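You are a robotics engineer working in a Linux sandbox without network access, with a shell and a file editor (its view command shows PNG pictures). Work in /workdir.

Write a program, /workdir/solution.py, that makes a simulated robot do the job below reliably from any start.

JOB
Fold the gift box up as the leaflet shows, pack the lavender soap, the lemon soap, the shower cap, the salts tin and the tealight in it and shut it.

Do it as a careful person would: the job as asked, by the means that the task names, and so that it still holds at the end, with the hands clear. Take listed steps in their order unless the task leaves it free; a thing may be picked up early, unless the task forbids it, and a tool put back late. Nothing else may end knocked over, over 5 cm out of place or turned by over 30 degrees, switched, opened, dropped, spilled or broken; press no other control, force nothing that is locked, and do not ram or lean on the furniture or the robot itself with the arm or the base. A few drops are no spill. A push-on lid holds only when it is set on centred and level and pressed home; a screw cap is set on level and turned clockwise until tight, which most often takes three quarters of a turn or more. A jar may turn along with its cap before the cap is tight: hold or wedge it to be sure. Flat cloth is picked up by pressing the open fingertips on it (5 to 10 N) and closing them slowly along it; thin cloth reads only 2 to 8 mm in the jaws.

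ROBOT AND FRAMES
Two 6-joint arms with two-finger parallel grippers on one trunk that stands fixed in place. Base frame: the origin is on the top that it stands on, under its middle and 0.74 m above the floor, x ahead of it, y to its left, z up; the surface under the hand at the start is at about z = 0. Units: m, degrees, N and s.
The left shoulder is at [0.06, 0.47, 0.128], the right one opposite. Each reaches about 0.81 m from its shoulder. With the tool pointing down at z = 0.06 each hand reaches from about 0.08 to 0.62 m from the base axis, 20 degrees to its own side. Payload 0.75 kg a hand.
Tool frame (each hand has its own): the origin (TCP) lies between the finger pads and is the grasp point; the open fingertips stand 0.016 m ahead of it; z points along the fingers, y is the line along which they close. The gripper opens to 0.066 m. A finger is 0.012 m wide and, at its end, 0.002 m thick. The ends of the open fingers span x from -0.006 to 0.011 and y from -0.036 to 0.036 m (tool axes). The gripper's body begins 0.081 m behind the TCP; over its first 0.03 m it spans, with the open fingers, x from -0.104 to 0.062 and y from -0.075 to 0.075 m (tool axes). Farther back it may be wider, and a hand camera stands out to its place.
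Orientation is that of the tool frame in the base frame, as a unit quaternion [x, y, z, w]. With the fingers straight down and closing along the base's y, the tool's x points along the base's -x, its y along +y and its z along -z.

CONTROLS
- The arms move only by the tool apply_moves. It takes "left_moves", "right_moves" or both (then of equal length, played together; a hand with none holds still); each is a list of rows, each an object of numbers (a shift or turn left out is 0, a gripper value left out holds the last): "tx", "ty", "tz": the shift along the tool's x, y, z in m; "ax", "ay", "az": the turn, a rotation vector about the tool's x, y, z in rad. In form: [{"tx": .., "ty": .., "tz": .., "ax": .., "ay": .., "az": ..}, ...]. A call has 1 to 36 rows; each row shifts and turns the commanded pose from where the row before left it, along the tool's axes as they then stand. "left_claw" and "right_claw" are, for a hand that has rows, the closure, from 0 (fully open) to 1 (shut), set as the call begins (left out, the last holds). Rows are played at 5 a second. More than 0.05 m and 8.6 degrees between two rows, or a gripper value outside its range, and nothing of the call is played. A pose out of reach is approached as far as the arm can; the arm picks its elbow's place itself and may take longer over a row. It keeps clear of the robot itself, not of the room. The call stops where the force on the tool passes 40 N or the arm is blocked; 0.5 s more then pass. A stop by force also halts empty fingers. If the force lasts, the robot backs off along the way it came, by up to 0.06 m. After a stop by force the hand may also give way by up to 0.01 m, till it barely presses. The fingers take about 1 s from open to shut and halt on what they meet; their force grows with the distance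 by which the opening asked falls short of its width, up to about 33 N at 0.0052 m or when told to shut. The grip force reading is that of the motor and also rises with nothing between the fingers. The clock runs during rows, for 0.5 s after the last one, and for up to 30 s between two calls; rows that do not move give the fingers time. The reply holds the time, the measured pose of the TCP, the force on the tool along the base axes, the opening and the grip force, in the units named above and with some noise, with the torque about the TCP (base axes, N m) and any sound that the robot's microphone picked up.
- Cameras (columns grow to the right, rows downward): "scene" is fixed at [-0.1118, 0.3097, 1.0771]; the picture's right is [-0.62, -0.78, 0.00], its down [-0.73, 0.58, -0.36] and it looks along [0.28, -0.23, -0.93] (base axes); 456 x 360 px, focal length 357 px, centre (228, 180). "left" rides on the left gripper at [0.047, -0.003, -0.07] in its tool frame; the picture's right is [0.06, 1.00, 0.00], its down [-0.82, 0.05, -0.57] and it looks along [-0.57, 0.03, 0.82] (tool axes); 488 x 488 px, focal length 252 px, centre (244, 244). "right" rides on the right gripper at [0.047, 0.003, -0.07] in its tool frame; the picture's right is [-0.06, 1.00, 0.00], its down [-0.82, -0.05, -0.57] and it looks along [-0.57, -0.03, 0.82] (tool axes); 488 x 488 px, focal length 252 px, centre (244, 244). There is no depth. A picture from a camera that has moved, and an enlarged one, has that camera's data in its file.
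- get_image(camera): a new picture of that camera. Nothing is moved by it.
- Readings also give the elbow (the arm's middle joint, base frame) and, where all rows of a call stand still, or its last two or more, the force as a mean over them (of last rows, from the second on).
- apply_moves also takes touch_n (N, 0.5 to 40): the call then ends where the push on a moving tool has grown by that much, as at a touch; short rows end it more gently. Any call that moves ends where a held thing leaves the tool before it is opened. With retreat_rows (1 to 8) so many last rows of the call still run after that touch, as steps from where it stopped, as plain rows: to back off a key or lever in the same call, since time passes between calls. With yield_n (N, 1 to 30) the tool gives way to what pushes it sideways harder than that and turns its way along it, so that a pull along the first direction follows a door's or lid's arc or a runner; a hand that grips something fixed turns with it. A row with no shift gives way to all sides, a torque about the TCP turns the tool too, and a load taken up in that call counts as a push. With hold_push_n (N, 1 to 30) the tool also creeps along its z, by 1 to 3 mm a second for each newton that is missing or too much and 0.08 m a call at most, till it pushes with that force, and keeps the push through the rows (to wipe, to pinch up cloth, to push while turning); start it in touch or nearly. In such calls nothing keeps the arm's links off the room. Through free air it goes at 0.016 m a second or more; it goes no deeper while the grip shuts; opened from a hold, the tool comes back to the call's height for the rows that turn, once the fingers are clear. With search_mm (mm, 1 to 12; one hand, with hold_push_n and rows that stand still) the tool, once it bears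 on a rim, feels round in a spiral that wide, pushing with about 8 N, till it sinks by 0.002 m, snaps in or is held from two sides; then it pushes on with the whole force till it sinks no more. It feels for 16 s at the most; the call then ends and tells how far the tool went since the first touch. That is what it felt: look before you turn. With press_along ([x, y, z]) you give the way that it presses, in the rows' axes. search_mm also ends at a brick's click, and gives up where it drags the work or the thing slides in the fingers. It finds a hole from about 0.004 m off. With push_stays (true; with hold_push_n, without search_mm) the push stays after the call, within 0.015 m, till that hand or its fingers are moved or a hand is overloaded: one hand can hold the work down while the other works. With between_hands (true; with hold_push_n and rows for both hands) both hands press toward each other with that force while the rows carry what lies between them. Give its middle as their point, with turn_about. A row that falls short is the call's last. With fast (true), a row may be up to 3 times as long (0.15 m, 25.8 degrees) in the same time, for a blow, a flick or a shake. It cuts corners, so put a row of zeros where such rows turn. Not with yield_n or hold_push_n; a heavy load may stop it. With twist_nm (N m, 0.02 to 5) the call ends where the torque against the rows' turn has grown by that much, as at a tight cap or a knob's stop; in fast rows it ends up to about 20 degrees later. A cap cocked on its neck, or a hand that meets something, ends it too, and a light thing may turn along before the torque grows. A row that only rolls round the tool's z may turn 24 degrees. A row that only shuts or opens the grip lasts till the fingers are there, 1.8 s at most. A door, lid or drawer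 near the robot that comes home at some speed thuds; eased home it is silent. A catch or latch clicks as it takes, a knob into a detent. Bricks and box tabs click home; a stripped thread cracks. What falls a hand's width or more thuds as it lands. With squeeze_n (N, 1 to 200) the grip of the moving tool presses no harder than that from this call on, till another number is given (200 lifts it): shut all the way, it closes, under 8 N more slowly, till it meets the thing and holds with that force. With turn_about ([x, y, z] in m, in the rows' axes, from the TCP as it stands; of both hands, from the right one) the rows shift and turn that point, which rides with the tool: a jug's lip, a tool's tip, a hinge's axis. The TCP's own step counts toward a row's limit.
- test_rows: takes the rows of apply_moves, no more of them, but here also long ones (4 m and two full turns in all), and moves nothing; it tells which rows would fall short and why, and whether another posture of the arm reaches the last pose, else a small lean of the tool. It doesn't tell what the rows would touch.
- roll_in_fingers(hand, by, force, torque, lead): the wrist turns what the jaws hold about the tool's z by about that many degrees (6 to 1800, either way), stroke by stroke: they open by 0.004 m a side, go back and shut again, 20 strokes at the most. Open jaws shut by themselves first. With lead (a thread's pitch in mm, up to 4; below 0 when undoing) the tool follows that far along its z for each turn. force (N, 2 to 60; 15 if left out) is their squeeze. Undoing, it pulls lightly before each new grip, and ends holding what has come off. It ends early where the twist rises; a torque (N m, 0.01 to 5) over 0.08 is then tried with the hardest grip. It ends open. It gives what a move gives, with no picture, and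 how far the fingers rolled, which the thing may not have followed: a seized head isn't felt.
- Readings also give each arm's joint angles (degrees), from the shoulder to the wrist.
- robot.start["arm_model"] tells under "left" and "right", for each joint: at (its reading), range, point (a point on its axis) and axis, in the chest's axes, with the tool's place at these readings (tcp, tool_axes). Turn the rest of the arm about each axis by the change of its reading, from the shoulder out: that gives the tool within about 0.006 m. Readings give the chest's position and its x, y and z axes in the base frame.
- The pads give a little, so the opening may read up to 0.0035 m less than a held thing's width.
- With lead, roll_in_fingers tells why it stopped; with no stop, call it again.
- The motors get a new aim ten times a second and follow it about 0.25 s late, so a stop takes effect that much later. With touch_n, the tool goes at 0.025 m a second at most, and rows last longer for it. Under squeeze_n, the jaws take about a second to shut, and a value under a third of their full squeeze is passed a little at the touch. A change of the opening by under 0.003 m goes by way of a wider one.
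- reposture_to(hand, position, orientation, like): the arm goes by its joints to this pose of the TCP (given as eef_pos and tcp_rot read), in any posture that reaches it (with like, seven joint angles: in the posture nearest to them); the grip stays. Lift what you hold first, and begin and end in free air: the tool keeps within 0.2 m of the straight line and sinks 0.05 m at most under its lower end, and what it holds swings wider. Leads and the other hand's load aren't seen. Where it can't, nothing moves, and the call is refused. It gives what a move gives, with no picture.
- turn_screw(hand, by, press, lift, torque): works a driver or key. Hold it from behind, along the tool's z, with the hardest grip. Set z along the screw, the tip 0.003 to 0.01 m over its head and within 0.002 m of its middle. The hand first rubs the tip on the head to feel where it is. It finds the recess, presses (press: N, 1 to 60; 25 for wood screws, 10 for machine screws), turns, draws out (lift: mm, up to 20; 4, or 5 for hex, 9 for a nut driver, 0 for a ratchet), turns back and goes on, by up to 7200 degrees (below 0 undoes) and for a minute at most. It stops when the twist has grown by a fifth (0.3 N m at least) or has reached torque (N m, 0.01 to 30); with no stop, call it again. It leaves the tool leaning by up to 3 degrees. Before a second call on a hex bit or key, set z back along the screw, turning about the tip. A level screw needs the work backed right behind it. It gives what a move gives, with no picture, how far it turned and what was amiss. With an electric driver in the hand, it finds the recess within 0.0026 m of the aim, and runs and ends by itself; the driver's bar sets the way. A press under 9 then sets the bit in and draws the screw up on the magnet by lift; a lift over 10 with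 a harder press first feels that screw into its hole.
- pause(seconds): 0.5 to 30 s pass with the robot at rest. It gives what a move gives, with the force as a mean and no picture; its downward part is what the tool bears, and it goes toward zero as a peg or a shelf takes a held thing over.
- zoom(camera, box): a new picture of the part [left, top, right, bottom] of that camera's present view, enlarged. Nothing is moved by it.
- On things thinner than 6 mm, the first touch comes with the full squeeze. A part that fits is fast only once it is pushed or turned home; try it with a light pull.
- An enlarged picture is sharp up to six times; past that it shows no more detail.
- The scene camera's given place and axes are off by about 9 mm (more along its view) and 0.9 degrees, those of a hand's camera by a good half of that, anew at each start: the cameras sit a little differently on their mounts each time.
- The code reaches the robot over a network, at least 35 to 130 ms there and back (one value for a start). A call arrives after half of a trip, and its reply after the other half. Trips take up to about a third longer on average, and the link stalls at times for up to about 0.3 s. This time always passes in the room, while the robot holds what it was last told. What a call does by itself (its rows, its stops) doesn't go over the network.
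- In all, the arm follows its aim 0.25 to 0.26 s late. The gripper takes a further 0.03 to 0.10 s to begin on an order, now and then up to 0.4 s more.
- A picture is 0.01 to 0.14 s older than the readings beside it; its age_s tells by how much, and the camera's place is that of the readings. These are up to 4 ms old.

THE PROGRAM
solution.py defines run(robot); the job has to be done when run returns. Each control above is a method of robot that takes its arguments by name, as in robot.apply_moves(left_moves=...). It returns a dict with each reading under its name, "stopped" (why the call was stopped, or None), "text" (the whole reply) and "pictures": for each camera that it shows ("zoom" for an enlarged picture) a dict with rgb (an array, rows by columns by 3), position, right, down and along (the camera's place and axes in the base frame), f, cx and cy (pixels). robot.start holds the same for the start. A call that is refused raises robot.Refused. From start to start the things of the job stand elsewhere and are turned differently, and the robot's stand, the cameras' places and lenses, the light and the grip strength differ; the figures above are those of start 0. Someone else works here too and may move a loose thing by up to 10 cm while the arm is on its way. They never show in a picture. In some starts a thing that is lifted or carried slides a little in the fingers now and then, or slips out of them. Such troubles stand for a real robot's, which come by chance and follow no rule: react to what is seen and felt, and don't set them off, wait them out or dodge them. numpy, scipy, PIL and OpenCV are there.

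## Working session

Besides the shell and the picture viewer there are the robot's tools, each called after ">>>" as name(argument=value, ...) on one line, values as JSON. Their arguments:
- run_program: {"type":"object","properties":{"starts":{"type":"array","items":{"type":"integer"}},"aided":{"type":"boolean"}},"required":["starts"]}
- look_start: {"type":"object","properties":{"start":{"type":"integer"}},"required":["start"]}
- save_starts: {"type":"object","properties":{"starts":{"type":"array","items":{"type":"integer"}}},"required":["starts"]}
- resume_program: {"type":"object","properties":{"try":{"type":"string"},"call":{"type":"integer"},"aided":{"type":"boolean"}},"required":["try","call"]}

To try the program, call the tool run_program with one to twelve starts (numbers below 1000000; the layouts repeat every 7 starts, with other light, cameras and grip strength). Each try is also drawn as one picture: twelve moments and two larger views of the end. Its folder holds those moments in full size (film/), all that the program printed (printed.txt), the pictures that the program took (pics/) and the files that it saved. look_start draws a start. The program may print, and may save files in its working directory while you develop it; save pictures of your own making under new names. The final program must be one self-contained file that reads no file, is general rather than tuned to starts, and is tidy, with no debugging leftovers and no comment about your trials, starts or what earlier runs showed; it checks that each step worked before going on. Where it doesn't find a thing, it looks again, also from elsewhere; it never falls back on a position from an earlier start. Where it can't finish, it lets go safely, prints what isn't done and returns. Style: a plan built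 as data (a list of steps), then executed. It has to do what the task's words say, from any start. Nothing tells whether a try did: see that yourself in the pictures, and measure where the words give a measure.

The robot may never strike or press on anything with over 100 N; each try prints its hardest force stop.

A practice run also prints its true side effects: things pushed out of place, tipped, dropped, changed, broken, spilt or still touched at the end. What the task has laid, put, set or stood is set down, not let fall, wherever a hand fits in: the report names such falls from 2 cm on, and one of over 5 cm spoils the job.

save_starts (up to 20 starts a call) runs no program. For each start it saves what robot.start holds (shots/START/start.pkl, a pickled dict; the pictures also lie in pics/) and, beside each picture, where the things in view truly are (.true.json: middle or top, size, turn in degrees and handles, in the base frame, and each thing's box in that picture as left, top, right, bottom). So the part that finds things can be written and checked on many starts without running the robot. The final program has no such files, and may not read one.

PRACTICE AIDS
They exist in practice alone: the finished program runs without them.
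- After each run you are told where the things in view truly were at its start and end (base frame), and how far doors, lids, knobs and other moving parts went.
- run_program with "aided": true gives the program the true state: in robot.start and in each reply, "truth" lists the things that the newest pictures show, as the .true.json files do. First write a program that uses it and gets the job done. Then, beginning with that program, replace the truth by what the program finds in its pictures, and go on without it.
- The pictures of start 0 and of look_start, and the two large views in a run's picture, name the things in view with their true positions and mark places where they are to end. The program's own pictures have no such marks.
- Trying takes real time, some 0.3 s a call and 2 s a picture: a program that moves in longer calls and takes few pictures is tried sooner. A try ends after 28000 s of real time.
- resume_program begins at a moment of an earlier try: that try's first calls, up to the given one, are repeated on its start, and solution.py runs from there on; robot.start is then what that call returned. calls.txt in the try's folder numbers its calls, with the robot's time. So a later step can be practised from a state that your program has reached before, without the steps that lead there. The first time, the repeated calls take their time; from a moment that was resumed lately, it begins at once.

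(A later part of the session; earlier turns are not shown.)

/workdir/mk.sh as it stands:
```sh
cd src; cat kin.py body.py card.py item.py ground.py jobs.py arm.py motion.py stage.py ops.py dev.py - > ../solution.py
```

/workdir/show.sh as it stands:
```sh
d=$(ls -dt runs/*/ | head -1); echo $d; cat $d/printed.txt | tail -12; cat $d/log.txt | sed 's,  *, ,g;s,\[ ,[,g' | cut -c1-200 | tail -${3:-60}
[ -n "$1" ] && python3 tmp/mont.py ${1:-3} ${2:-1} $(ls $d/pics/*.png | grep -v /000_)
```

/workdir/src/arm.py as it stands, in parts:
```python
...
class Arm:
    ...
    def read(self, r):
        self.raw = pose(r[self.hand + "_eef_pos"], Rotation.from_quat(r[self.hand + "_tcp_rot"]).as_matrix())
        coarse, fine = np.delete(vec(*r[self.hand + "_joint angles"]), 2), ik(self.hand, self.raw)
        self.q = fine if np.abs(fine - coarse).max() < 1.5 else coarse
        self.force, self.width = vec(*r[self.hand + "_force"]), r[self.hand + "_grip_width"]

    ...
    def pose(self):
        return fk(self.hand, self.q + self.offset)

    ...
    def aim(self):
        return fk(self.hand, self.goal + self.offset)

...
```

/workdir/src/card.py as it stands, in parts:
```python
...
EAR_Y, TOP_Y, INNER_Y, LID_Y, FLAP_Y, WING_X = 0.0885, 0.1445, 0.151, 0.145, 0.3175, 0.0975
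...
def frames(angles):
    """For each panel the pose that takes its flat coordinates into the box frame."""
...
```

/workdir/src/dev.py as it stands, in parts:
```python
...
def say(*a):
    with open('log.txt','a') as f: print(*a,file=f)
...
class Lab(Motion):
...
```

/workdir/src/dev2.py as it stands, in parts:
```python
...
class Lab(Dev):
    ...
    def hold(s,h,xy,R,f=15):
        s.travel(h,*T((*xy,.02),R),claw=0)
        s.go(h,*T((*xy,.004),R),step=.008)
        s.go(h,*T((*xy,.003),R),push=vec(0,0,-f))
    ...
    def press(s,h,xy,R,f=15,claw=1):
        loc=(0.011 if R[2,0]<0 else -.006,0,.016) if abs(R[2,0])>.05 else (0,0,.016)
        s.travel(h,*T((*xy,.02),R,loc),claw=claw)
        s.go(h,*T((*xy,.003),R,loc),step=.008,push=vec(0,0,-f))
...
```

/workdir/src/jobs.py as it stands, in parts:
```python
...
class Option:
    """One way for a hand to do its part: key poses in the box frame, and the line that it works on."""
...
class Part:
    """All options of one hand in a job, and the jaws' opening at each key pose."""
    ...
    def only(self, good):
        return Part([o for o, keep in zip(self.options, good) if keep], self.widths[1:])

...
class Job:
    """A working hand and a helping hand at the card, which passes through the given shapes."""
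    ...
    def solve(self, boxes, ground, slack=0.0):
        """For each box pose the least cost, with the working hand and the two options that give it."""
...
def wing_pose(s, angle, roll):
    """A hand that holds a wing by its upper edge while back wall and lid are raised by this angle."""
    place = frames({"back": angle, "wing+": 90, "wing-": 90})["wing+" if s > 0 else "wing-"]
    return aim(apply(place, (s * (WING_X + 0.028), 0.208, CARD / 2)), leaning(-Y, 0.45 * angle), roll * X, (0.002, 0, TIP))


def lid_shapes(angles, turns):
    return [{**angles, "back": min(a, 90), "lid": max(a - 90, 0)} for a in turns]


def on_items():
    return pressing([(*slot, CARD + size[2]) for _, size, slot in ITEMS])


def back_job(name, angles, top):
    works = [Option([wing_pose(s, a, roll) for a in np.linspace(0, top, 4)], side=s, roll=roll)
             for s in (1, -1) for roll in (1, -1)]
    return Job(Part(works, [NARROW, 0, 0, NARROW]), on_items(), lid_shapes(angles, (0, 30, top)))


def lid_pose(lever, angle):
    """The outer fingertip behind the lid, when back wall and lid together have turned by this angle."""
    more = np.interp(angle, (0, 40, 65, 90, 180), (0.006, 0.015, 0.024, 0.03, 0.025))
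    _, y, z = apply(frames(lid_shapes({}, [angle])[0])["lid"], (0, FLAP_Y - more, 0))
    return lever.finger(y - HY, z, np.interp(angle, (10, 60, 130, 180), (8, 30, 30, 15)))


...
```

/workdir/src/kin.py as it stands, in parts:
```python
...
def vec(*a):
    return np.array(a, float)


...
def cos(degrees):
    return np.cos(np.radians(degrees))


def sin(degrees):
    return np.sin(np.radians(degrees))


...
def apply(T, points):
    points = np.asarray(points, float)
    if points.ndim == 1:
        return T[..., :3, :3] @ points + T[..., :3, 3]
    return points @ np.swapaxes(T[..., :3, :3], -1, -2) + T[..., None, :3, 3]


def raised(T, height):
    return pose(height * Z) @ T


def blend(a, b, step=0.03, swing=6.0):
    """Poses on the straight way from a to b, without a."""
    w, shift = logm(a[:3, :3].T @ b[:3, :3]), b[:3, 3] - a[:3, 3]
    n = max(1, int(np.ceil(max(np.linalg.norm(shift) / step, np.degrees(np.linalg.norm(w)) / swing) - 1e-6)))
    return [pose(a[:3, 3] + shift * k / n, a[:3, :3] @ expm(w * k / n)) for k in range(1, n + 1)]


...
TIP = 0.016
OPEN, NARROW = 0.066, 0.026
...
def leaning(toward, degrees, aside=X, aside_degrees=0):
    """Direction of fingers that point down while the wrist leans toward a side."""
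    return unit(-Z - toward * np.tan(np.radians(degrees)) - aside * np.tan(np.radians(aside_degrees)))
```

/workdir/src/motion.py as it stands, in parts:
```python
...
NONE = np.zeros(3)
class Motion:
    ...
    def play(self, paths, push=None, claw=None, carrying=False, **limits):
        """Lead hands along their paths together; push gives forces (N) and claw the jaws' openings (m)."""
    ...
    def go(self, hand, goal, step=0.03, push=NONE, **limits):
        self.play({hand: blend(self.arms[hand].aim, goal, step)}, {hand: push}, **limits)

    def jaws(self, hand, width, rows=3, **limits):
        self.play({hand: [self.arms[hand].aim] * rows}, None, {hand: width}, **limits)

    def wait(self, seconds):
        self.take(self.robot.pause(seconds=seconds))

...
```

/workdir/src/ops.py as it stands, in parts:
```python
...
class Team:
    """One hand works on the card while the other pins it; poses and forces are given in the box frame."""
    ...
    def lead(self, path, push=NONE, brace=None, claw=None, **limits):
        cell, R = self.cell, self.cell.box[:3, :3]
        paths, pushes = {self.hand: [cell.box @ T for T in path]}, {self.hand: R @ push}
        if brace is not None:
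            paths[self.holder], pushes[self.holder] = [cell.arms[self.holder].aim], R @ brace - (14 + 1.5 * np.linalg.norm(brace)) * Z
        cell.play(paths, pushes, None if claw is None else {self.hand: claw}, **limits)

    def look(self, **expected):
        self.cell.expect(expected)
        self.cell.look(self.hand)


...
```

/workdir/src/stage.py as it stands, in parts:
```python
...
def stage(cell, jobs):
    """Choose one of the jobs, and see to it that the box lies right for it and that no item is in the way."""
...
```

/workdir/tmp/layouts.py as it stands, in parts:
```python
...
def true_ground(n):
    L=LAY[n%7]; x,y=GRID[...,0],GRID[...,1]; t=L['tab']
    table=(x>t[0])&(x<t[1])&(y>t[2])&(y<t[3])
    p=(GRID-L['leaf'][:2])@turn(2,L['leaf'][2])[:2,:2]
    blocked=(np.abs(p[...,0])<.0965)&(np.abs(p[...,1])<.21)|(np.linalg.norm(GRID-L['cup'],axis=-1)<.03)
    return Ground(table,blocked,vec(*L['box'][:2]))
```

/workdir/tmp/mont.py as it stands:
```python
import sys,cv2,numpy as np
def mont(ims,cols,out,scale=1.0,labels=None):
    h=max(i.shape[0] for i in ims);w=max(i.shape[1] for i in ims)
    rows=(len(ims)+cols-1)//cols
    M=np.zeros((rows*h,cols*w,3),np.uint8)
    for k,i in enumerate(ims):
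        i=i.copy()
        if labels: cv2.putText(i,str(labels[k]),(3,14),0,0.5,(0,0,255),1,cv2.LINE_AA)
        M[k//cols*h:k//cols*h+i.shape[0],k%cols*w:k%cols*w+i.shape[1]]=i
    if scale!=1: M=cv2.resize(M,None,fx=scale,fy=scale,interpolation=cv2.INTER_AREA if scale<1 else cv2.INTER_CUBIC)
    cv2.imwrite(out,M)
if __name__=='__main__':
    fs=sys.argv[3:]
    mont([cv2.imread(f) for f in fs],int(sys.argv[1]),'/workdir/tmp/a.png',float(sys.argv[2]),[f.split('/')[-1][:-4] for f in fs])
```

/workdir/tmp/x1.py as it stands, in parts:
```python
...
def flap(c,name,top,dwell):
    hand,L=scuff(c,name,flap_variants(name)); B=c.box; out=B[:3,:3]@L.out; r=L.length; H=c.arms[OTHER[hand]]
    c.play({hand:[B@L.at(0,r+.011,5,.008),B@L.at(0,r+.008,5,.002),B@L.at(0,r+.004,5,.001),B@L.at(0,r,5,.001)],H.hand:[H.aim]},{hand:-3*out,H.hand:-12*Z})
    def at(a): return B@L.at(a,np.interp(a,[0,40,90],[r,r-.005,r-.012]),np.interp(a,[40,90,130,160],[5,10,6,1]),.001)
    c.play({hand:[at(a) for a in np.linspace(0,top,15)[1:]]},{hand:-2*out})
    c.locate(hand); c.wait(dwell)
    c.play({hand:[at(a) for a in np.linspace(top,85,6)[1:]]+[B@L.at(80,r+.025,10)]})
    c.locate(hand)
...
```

>>> resume_program(try="059_start4", call=459, aided=true)

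```text
start 4: the program ran to its end; ended at 900 s after 20 calls; force stops 0; side effects: wb cap is still touched; picture: runs/064_start4/film.png
truly, at the start (base frame, m): gift box middle [0.229, -0.203, 0.002], turned -8.0 degrees; lavender soap middle [0.191, 0.353, 0.01], turned 120.0 degrees; gift box inside top [0.229, -0.201, 0.003], turned -8.0 degrees; lemon soap middle [0.132, 0.243, 0.01], turned -162.0 degrees; shower cap middle [0.236, 0.468, 0.009], turned -178.0 degrees; salts tin middle [0.221, 0.24, 0.01], turned 62.0 degrees; tealight middle [0.394, 0.271, 0.009], turned 116.0 degrees; gift box right front ear middle [0.339, -0.337, 0.002], turned to -0.0 degrees (shut 90.0, open 0.0); gift box inner wall middle [0.204, -0.379, 0.002], turned to -0.0 degrees (shut 90.0, open 0.0); gift box wall top middle [0.208, -0.35, 0.002], turned to -0.0 degrees (shut 90.0, open 0.0); gift box front wall middle [0.212, -0.32, 0.002], turned to -0.0 degrees (shut 90.0, open 0.0); gift box right side middle [0.355, -0.221, 0.002], turned to 0.0 degrees (shut 90.0, open 0.0); gift box left front ear middle [0.085, -0.301, 0.002], turned to -0.0 degrees (shut 90.0, open 0.0); gift box right back ear middle [0.372, -0.105, 0.002], turned to 0.0 degrees (shut 90.0, open 0.0)
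truly, at the end (base frame, m): gift box middle [0.207, -0.038, 0.002], turned -6.0 degrees; lavender soap middle [0.154, -0.002, 0.013], turned -5.0 degrees; gift box inside top [0.207, -0.036, 0.003], turned -6.0 degrees; lemon soap middle [0.248, -0.006, 0.013], turned -5.0 degrees; shower cap middle [0.147, -0.062, 0.012], turned -6.0 degrees; salts tin middle [0.23, -0.069, 0.013], turned -5.0 degrees; tealight middle [0.278, -0.078, 0.012], turned -6.0 degrees; gift box left front ear middle [0.125, -0.118, 0.029], turned to 89.6 degrees (shut 90.0, open 0.0); gift box left side middle [0.105, -0.027, 0.028], turned to 88.8 degrees (shut 90.0, open 0.0); gift box inner wall middle [0.198, -0.122, 0.029], turned to 96.7 degrees (shut 90.0, open 0.0); gift box wall top middle [0.198, -0.126, 0.055], turned to 82.4 degrees (shut 90.0, open 0.0); gift box front wall middle [0.197, -0.129, 0.028], turned to 89.5 degrees (shut 90.0, open 0.0); gift box lid flap middle [0.242, 0.294, 0.016], turned to 42.0 degrees (shut 90.0, open 0.0); gift box lid middle [0.231, 0.192, 0.002], turned to -0.0 degrees (shut 90.0, open 0.0); gift box right lid wing middle [0.326, 0.186, 0.022], turned to 96.0 degrees (shut 90.0, open 0.0); gift box left lid wing middle [0.135, 0.206, 0.022], turned to 89.2 degrees (shut 90.0, open 0.0)
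truly, parts that move: gift box right front ear turns from 90 (shut) to 0 (open) degrees: -0 at the start, -0 to -0 on the way, -0 at the end; gift box inner wall turns from 90 (shut) to 0 (open) degrees: -0 at the start, -0 to 96.8 on the way, 96.7 at the end; gift box wall top turns from 90 (shut) to 0 (open) degrees: -0 at the start, -0 to 82.4 on the way, 82.4 at the end; gift box front wall turns from 90 (shut) to 0 (open) degrees: -0 at the start, -0 to 89.5 on the way, 89.5 at the end; gift box right side turns from 90 (shut) to 0 (open) degrees: 0 at the start, 0 to 89.1 on the way, 89.1 at the end; gift box left front ear turns from 90 (shut) to 0 (open) degrees: -0 at the start, -0 to 89.6 on the way, 89.6 at the end; gift box right back ear turns from 90 (shut) to 0 (open) degrees: 0 at the start, 0 to 0 on the way, 0 at the end; gift box right lid wing turns from 90 (shut) to 0 (open) degrees: 96 at the start, 96 to 96 on the way, 96 at the end
```

```bash
cd /workdir; sh show.sh "" 1 40
```

```text
runs/064_start4/
 * 460 left [0.207 -0.038] -5.8 0 {'wing-': 89.2}
461 r t861 err [-0.3 -0.1 -0.8] F [-0. 2. -1.] w 0.0 
462 l t865 err [0.9 4.8 -2.2] F [1. -0. -1.] w 66.3 
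 * 463 left [0.207 -0.038] -5.8 0 {}
464 r t867 err [-0.5 -0.8 -0.8] F [-1. -3. 13.] w 0.0 
465 r t868 err [-0.5 -0.5 -0.8] F [-1. 1. 13.] w 0.0 
466 l t870 err [0.7 0.4 1.3] F [0. -1. 0.] w 6.7 
466 r t870 err [-0.5 -0.4 -0.9] F [-1. 1. 17.] w 0.0 
467 l t872 err [-2. 0.5 -0.2] F [-1. 1. 0.] w 0.3 
468 l t875 err [-1.7 -1.9 -0.7] F [-1. -1. -0.] w 0.3 
 * 469 left [0.207 -0.038] -5.8 0 {'flap': 44.7}
471 l t885 err [-0.1 -1.4 1.9] F [-0. 2. 0.] w 0.3 
 * 472 left [0.207 -0.038] -5.8 0 {'flap': 70.5}
473 l t888 err [-1.8 -1.5 0.1] F [-2. 1. 1.] w 0.3 
 * 474 left [0.207 -0.038] -5.8 0 {'flap': 16.5}
476 l t898 err [-1.1 -0.9 1.6] F [-2. 3. 0.] w 0.3 
 * 477 left [0.207 -0.038] -6.3 0 {'flap': 42.0}
478 l t900 err [0.4 1.2 1.9] F [-0. 0. -1.] w 0.3 
 * 479 left [0.207 -0.038] -6.3 0 {}
```

```bash
cd /workdir
python3 - <<'EOF'
s=open('src/jobs.py').read()
a=s.index('def lid_pose(')
s=s[:a]+'''def lid_pose(option, angle, more=0.0):
    """Shut fingertips behind the lid, when back wall and lid together have turned by this angle."""
    back = np.interp(angle, (0, 40, 90, 150), (0.008, 0.016, 0.03, 0.055)) - more
    point = apply(frames(lid_shapes({}, [angle])[0])["lid"], (option.x, FLAP_Y - back, 0))
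    return aim(point, leaning(Y, option.tilt), option.roll * X, (0.008 if option.roll < 0 else -0.006, 0, TIP))


def guide_pose(press, angle, flap):
    """Fingertips, turned as in a pressing pose, on the outer face of the lid's flap."""
    place = frames({**lid_shapes({}, [angle])[0], "flap": flap})["flap"]
    point = apply(place, (np.clip(press[0, 3], -0.04, 0.04), FLAP_Y + 0.027, 0))
    corners = vec(*[(x, y, TIP) for x in (-0.006, 0.009) for y in (-0.002, 0.002)]) @ press[:3, :3].T
    return pose(point - corners[np.argmax(corners[:, 1])] * (0, 1, 1), press[:3, :3])


def lid_job(name, angles, top):
    start, works = angles["back"] + angles["lid"], []
    for x, (roll, tilt) in itertools.product((0, 0.04, -0.04), ((-1, 30), (-1, 38), (1, 38))):
        way = Option([], x=x, roll=roll, tilt=tilt)
        keys = [lid_pose(way, start + 10, 0.03), lid_pose(way, start - 8, 0.02)] + [lid_pose(way, a) for a in (50, 80, top)]
        works.append(Option(keys, 5 * abs(x) + 0.1 * roll + 0.1, x=x, roll=roll, tilt=tilt))
    holds = on_items()
    holds = holds.only([o.keys[0][1, 2] > 0.3 for o in holds.options])
    return Job(Part(works, [0] * 5), holds, lid_shapes(angles, (start, 60, 90, top)))
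'''
open('src/jobs.py','w').write(s)
EOF
cat > tmp/t.py <<'EOF'
import sys,os
os.makedirs('/tmp/fake',exist_ok=True); os.chdir('/tmp/fake')
src=''.join(open('/workdir/src/%s.py'%n).read() for n in 'kin body card item ground jobs arm motion stage ops dev'.split())
exec(src)
d=pickle.load(open('/workdir/runs/059_start4/st459.pkl','rb'))
for r in (1,-1): print(r,lid_pose(Option([],x=0,roll=r,tilt=30),30)[:3].T)
for top in (80,90,100,110):
        job=lid_job('lid',{**d['angles'],'flap':58,'back':13},top); c,ch=job.solve(d['box'][None],true_ground(4)); print(top,len(job.hold.options),c,ch, job.hold.options[ch[0][2]].keys[0][:3].T if ch[0] else '')
EOF
python3 tmp/t.py
```

```text
1 [[ 0.      0.866  -0.5   ]
 [ 1.      0.      0.    ]
 [-0.     -0.5    -0.866 ]
 [ 0.      0.289   0.1171]]
-1 [[ 0.     -0.866   0.5   ]
 [-1.      0.      0.    ]
 [-0.     -0.5    -0.866 ]
 [ 0.      0.2908  0.1161]]
80 48 [0.3] [('left', np.int64(0), np.int64(1))] [[ 1.     -0.      0.    ]
 [-0.     -0.9511 -0.309 ]
 [ 0.      0.309  -0.9511]
 [-0.05   -0.0349  0.0368]]
90 48 [0.3] [('left', np.int64(0), np.int64(1))] [[ 1.     -0.      0.    ]
 [-0.     -0.9511 -0.309 ]
 [ 0.      0.309  -0.9511]
 [-0.05   -0.0349  0.0368]]
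100 30 [0.3] [('left', np.int64(0), np.int64(1))] [[ 1.     -0.      0.    ]
 [-0.     -0.9511 -0.309 ]
 [ 0.      0.309  -0.9511]
 [-0.05   -0.0349  0.0368]]
110 8 [0.36] [('left', np.int64(0), np.int64(3))] [[ 0.      0.9511  0.309 ]
 [ 1.     -0.     -0.    ]
 [ 0.      0.309  -0.9511]
 [ 0.017  -0.0309  0.0401]]
```

```bash
cd /workdir; sed -i 's/o.keys\[0\]\[1, 2\] > 0.3 for/o.keys[0][1, 2] > 0.35 for/' src/jobs.py
cat >> src/ops.py <<'EOF'


def crease_back(team, name, top):
    """Lift the lid by a wing, so that it is the back wall's crease that bends, and let it down again."""
    cell, side, roll = team.cell, team.work.side, team.work.roll
    team.lead([raised(wing_pose(side, 0, roll), height) for height in (0.035, 0.024, 0.012, 0)])
    cell.jaws(team.hand, 0, squeeze_n=20)
    team.lead([wing_pose(side, a, roll) for a in np.linspace(3, top, 10)], brace=NONE)
    cell.wait(3)
    team.lead([wing_pose(side, a, roll) for a in np.linspace(top, 25, 6)[1:]])
    cell.jaws(team.hand, NARROW)
    team.lead([pose(vec(0, -0.2, 1) * height) @ wing_pose(side, 25, roll) for height in (0.02, 0.04, 0.06)])
    team.look(back=(18, 10))
EOF
cat > tmp/e.py <<'EOF'
def run(robot):
    c=Lab(robot,('064_start4',479)); c.look('left'); team=Team(c,'left',None,None); R=(np.linalg.inv(c.box)@c.arms['left'].aim); roll=np.sign(R[1,1])
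    def P(u,z): return aim(vec(0,FLAP_Y+u,z),leaning(Y,20),roll*Y)
    team.lead(blend(R,P(.055,.08))+[P(.055,.05),P(.055,.02),P(.05,.008)])
    team.lead([P(.032*cos(b)+.004*sin(b),.032*sin(b)+.002) for b in np.linspace(20,98,9)]); team.look(); c.wait(3)
    team.lead([P(.03,.04),P(.03,.08)]); team.look()
    _,team=stage(c,{'back':back_job('back',c.angles,60)}); crease_back(team,'back',60)
    _,team=stage(c,{'lid':lid_job('lid',c.angles,105)}); w=team.work; a=c.angles['back']+c.angles['lid']; H=team.holder; press=team.hold.keys[0]
    say('  *',w.x,w.roll,w.tilt,press[:3].T)
    team.lead([lid_pose(w,a+10,.03),lid_pose(w,a,.028),lid_pose(w,a-8,.022),lid_pose(w,a-7,.01),lid_pose(w,a-6)],brace=NONE); team.look()
    for A in (np.linspace(a,60,7),np.linspace(60,105,7)[1:]):
        team.lead([lid_pose(w,a) for a in A]); c.look()
    away=pose((0,-.07,.012))@guide_pose(press,155,50)
    c.play({H:[c.box@T for T in blend(press,pose((0,-.025,.055))@press,.02)+blend(pose((0,-.025,.055))@press,away)]})
    team.lead([lid_pose(w,a) for a in np.linspace(105,155,8)[1:]]); c.look(H)
    c.play({H:[c.box@T for T in blend(away,guide_pose(press,155,45),.02)+[guide_pose(press,155,f) for f in (60,72,84,94,104)]]}); c.look(H)
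    c.play({H:[c.box@guide_pose(press,a,104) for a in (158,161,164,167)],team.hand:[c.box@lid_pose(w,a) for a in (158,161,164,167)]}); c.look(H)
    team.lead([lid_pose(w,170)]); c.look(H)
    c.go(H,c.box@away)
    team.lead([lid_pose(w,a) for a in (174,178,182)],-5*Z); c.look(H); c.wait(8)
    team.lead([raised(lid_pose(w,182),h) for h in (.003,.01,.03,.06,.09)]); c.look(H); c.wait(10); c.look('left'); c.look()
EOF
sh mk.sh < tmp/e.py
```

```text
(no output)
```

>>> resume_program(try="064_start4", call=479, aided=true)

```text
start 4: the program ran to its end; ended at 1007 s after 51 calls; force stops 0; side effects: none; picture: runs/065_start4/film.png
truly, at the start (base frame, m): gift box middle [0.229, -0.203, 0.002], turned -8.0 degrees; lavender soap middle [0.191, 0.353, 0.01], turned 120.0 degrees; gift box inside top [0.229, -0.201, 0.003], turned -8.0 degrees; lemon soap middle [0.132, 0.243, 0.01], turned -162.0 degrees; shower cap middle [0.236, 0.468, 0.009], turned -178.0 degrees; salts tin middle [0.221, 0.24, 0.01], turned 62.0 degrees; tealight middle [0.394, 0.271, 0.009], turned 116.0 degrees; gift box right front ear middle [0.339, -0.337, 0.002], turned to -0.0 degrees (shut 90.0, open 0.0); gift box inner wall middle [0.204, -0.379, 0.002], turned to -0.0 degrees (shut 90.0, open 0.0); gift box wall top middle [0.208, -0.35, 0.002], turned to -0.0 degrees (shut 90.0, open 0.0); gift box front wall middle [0.212, -0.32, 0.002], turned to -0.0 degrees (shut 90.0, open 0.0); gift box right side middle [0.355, -0.221, 0.002], turned to 0.0 degrees (shut 90.0, open 0.0); gift box left front ear middle [0.085, -0.301, 0.002], turned to -0.0 degrees (shut 90.0, open 0.0); gift box right back ear middle [0.372, -0.105, 0.002], turned to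 0.0 degrees (shut 90.0, open 0.0)
truly, at the end (base frame, m): gift box middle [0.206, -0.039, 0.002], turned -6.0 degrees; lavender soap middle [0.154, -0.003, 0.013], turned -5.0 degrees; gift box inside top [0.207, -0.037, 0.003], turned -6.0 degrees; lemon soap middle [0.248, -0.007, 0.013], turned -5.0 degrees; shower cap middle [0.147, -0.064, 0.012], turned -6.0 degrees; salts tin middle [0.229, -0.07, 0.013], turned -5.0 degrees; tealight middle [0.277, -0.079, 0.012], turned -6.0 degrees; gift box wall top middle [0.197, -0.127, 0.055], turned to 82.5 degrees (shut 90.0, open 0.0); gift box front wall middle [0.197, -0.13, 0.028], turned to 89.5 degrees (shut 90.0, open 0.0); gift box inner wall middle [0.197, -0.123, 0.029], turned to 96.6 degrees (shut 90.0, open 0.0); gift box left side middle [0.105, -0.028, 0.028], turned to 88.8 degrees (shut 90.0, open 0.0); gift box right side middle [0.308, -0.05, 0.028], turned to 89.0 degrees (shut 90.0, open 0.0); gift box left back ear middle [0.144, 0.058, 0.029], turned to 88.1 degrees (shut 90.0, open 0.0); gift box right back ear middle [0.288, 0.042, 0.029], turned to 88.9 degrees (shut 90.0, open 0.0); gift box back wall middle [0.219, 0.079, 0.004], turned to 5.4 degrees (shut 90.0, open 0.0); gift box lid middle [0.231, 0.191, 0.009], turned to -3.5 degrees (shut 90.0, open 0.0)
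truly, parts that move: gift box right front ear turns from 90 (shut) to 0 (open) degrees: -0 at the start, -0 to 89.6 on the way, 89.6 at the end; gift box inner wall turns from 90 (shut) to 0 (open) degrees: -0 at the start, -0 to 96.8 on the way, 96.6 at the end; gift box wall top turns from 90 (shut) to 0 (open) degrees: -0 at the start, -0 to 82.5 on the way, 82.5 at the end; gift box front wall turns from 90 (shut) to 0 (open) degrees: -0 at the start, -0 to 89.5 on the way, 89.5 at the end; gift box right side turns from 90 (shut) to 0 (open) degrees: 0 at the start, 0 to 89.1 on the way, 89 at the end; gift box left front ear turns from 90 (shut) to 0 (open) degrees: -0 at the start, -0 to 89.6 on the way, 89.6 at the end; gift box right back ear turns from 90 (shut) to 0 (open) degrees: 0 at the start, 0 to 88.9 on the way, 88.9 at the end; gift box right lid wing turns from 90 (shut) to 0 (open) degrees: 96 at the start, 88.6 to 96 on the way, 89.6 at the end
```

```bash
cd /workdir; sh show.sh "" 1 56; d=$(ls -dt runs/*/ | head -1); python3 tmp/mont.py 4 0.8 $(ls $d/pics/*.png | tail -8)
```

```text
runs/065_start4/
 * 480 left [0.207 -0.038] -6.3 0 {}
481 l t905 err [-6.1 -1. -3.3] F [-0. -0. -0.] w 0.1 
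482 l t908 err [-1.8 1.2 -1.2] F [-1. 2. 1.] w 0.1 
 * 483 left [0.207 -0.038] -6.3 0 {'flap': 95.8, 'lid': 1.2, 'back': 0.5}
485 l t914 err [-0.2 2.7 -0.8] F [1. -0. -2.] w 0.1 
 * 486 left [0.207 -0.038] -6.3 0 {'flap': 61.8, 'lid': -0.0, 'back': 0.0}
487 r t916 err [-0.3 1.2 0.7] F [-1. 0. -1.] w 0.2 
488 l t920 err [-0.1 1. -0.3] F [-1. 1. -0.] w 25.9 
489 r t924 err [-0.1 0.3 0.7] F [0. 2. 1.] w 0.2 
 * 490 left [0.207 -0.038] -6.3 0 {}
491 r t926 err [-0.1 -2.6 -1. ] F [-1. -5. 9.] w 0.2 
492 r t927 err [0.1 -0.8 -0.7] F [-1. 1. 11.] w 0.2 
493 l t929 err [-1.2 0.9 -0.6] F [-1. 0. 1.] w 25.9 
494 l t931 err [-0.4 0.4 0.4] F [-1. 1. 0.] w 2.0 
495 l t934 err [3. 3.2 0.6] F [-3. 8. -7.] w 2.0 
495 r t934 err [0.6 -0.8 -0.5] F [-1. -1. 17.] w 0.2 
497 l t940 err [-0.5 -1.5 0. ] F [3. -5. 3.] w 2.0 
498 l t942 err [1.2 -0.9 1.3] F [-1. 1. -1.] w 26.0 
499 l t944 err [2.5 1.1 -0.6] F [-1. 2. -1.] w 26.0 
 * 500 left [0.207 -0.039] -6.3 0 {'wing+': 89.6, 'lid': -1.0, 'back': 20.2}
501 r t946 err [-0.3 -0.2 -0.1] F [-1. -1. -2.] w 0.2 
502 l t952 err [2. 4.7 -2.9] F [1. -1. 0.] w 0.0 
503 r t957 err [1.2 -1.1 -2. ] F [-0. 1. -2.] w 0.2 
 * 504 left [0.207 -0.039] -6.3 0 {}
505 r t959 err [2.6 -0.9 -0.6] F [-1. -2. 10.] w 0.2 
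506 r t960 err [2.6 -1. -0.6] F [0. 1. 11.] w 0.2 
 * 0 -1 30 [[-0.5862 -0.5862 -0.5592]
 [-0.7071 0.7071 -0. ]
 [0.3954 0.3954 -0.829 ]
 [-0.0563 -0.0363 0.0393]]
507 l t962 err [-0.1 -0.6 1.2] F [1. 1. 2.] w 0.0 
507 r t962 err [2.3 -1.2 -0.7] F [1. -1. 14.] w 0.2 
 * 508 left [0.207 -0.039] -6.3 0 {'flap': 104.7, 'lid': -3.7, 'back': 2.9}
509 l t966 err [1.4 3. 1.8] F [-1. 2. -1.] w 0.0 
 * 510 scene [0.207 -0.039] -6.3 0 {'back': 5.4, 'flap': 61.9}
511 l t968 err [1. 0.4 6.3] F [-1. 2. -1.] w 0.0 
 * 512 scene [0.206 -0.039] -6.3 0 {}
513 r t972 err [0.1 -0.6 -3.2] F [-1. 1. -1.] w 0.2 
514 l t975 err [-2.6 -0.8 8.1] F [1. 1. 0.] w 0.0 
 * 515 right [0.206 -0.039] -6.3 0 {}
516 r t978 err [0.5 -0.3 -1.7] F [1. -1. -0.] w 0.2 
 * 517 right [0.206 -0.039] -6.3 0 {}
518 r t980 err [1. -1.7 -1.8] F [1. -2. 0.] w 0.2 
518 l t980 err [-4. -2.5 7.9] F [1. -1. 0.] w 0.0 
 * 519 right [0.206 -0.039] -6.3 0 {}
520 l t981 err [-3.5 -1.4 8.2] F [0. -2. 0.] w 0.0 
 * 521 right [0.206 -0.039] -6.3 0 {}
522 r t983 err [-1.6 -1.2 -3.2] F [0. 2. -1.] w 0.2 
523 l t985 err [-5.3 2. -3.1] F [-0. 0. -0.] w 0.0 
 * 524 right [0.206 -0.039] -6.3 0 {}
526 l t996 err [-2. -1.3 9.2] F [0. -1. -1.] w 0.0 
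 * 527 right [0.206 -0.039] -6.3 0 {}
 * 529 left [0.206 -0.039] -6.3 0 {}
 * 530 scene [0.206 -0.039] -6.3 0 {}
```

View /workdir/tmp/a.png

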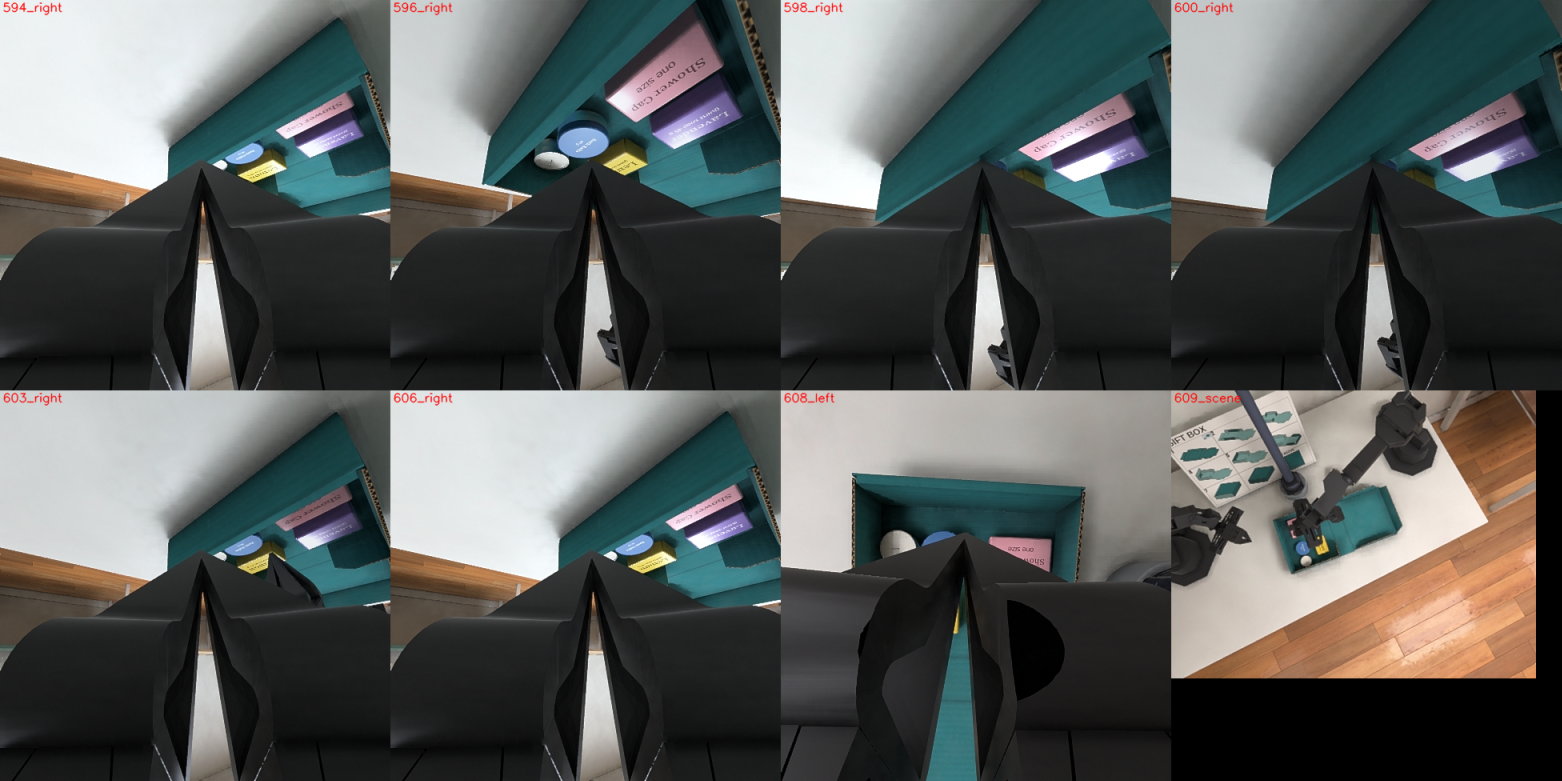

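```bash
cd /workdir; wc -l src/*.py; cat mk.sh show.sh
```

```text
   87 src/arm.py
   64 src/body.py
  107 src/card.py
  136 src/cell.py
   67 src/dev.py
   13 src/dev0.py
   44 src/dev1.py
  108 src/dev2.py
   50 src/ground.py
   29 src/item.py
  223 src/jobs.py
  141 src/kin.py
  142 src/motion.py
  113 src/ops.py
    4 src/s4.py
  225 src/stage.py
 1553 total
cd src; cat kin.py body.py card.py item.py ground.py jobs.py arm.py motion.py stage.py ops.py dev.py - > ../solution.py
d=$(ls -dt runs/*/ | head -1); echo $d; cat $d/printed.txt | tail -12; cat $d/log.txt | sed 's,  *, ,g;s,\[ ,[,g' | cut -c1-200 | tail -${3:-60}
[ -n "$1" ] && python3 tmp/mont.py ${1:-3} ${2:-1} $(ls $d/pics/*.png | grep -v /000_)
```

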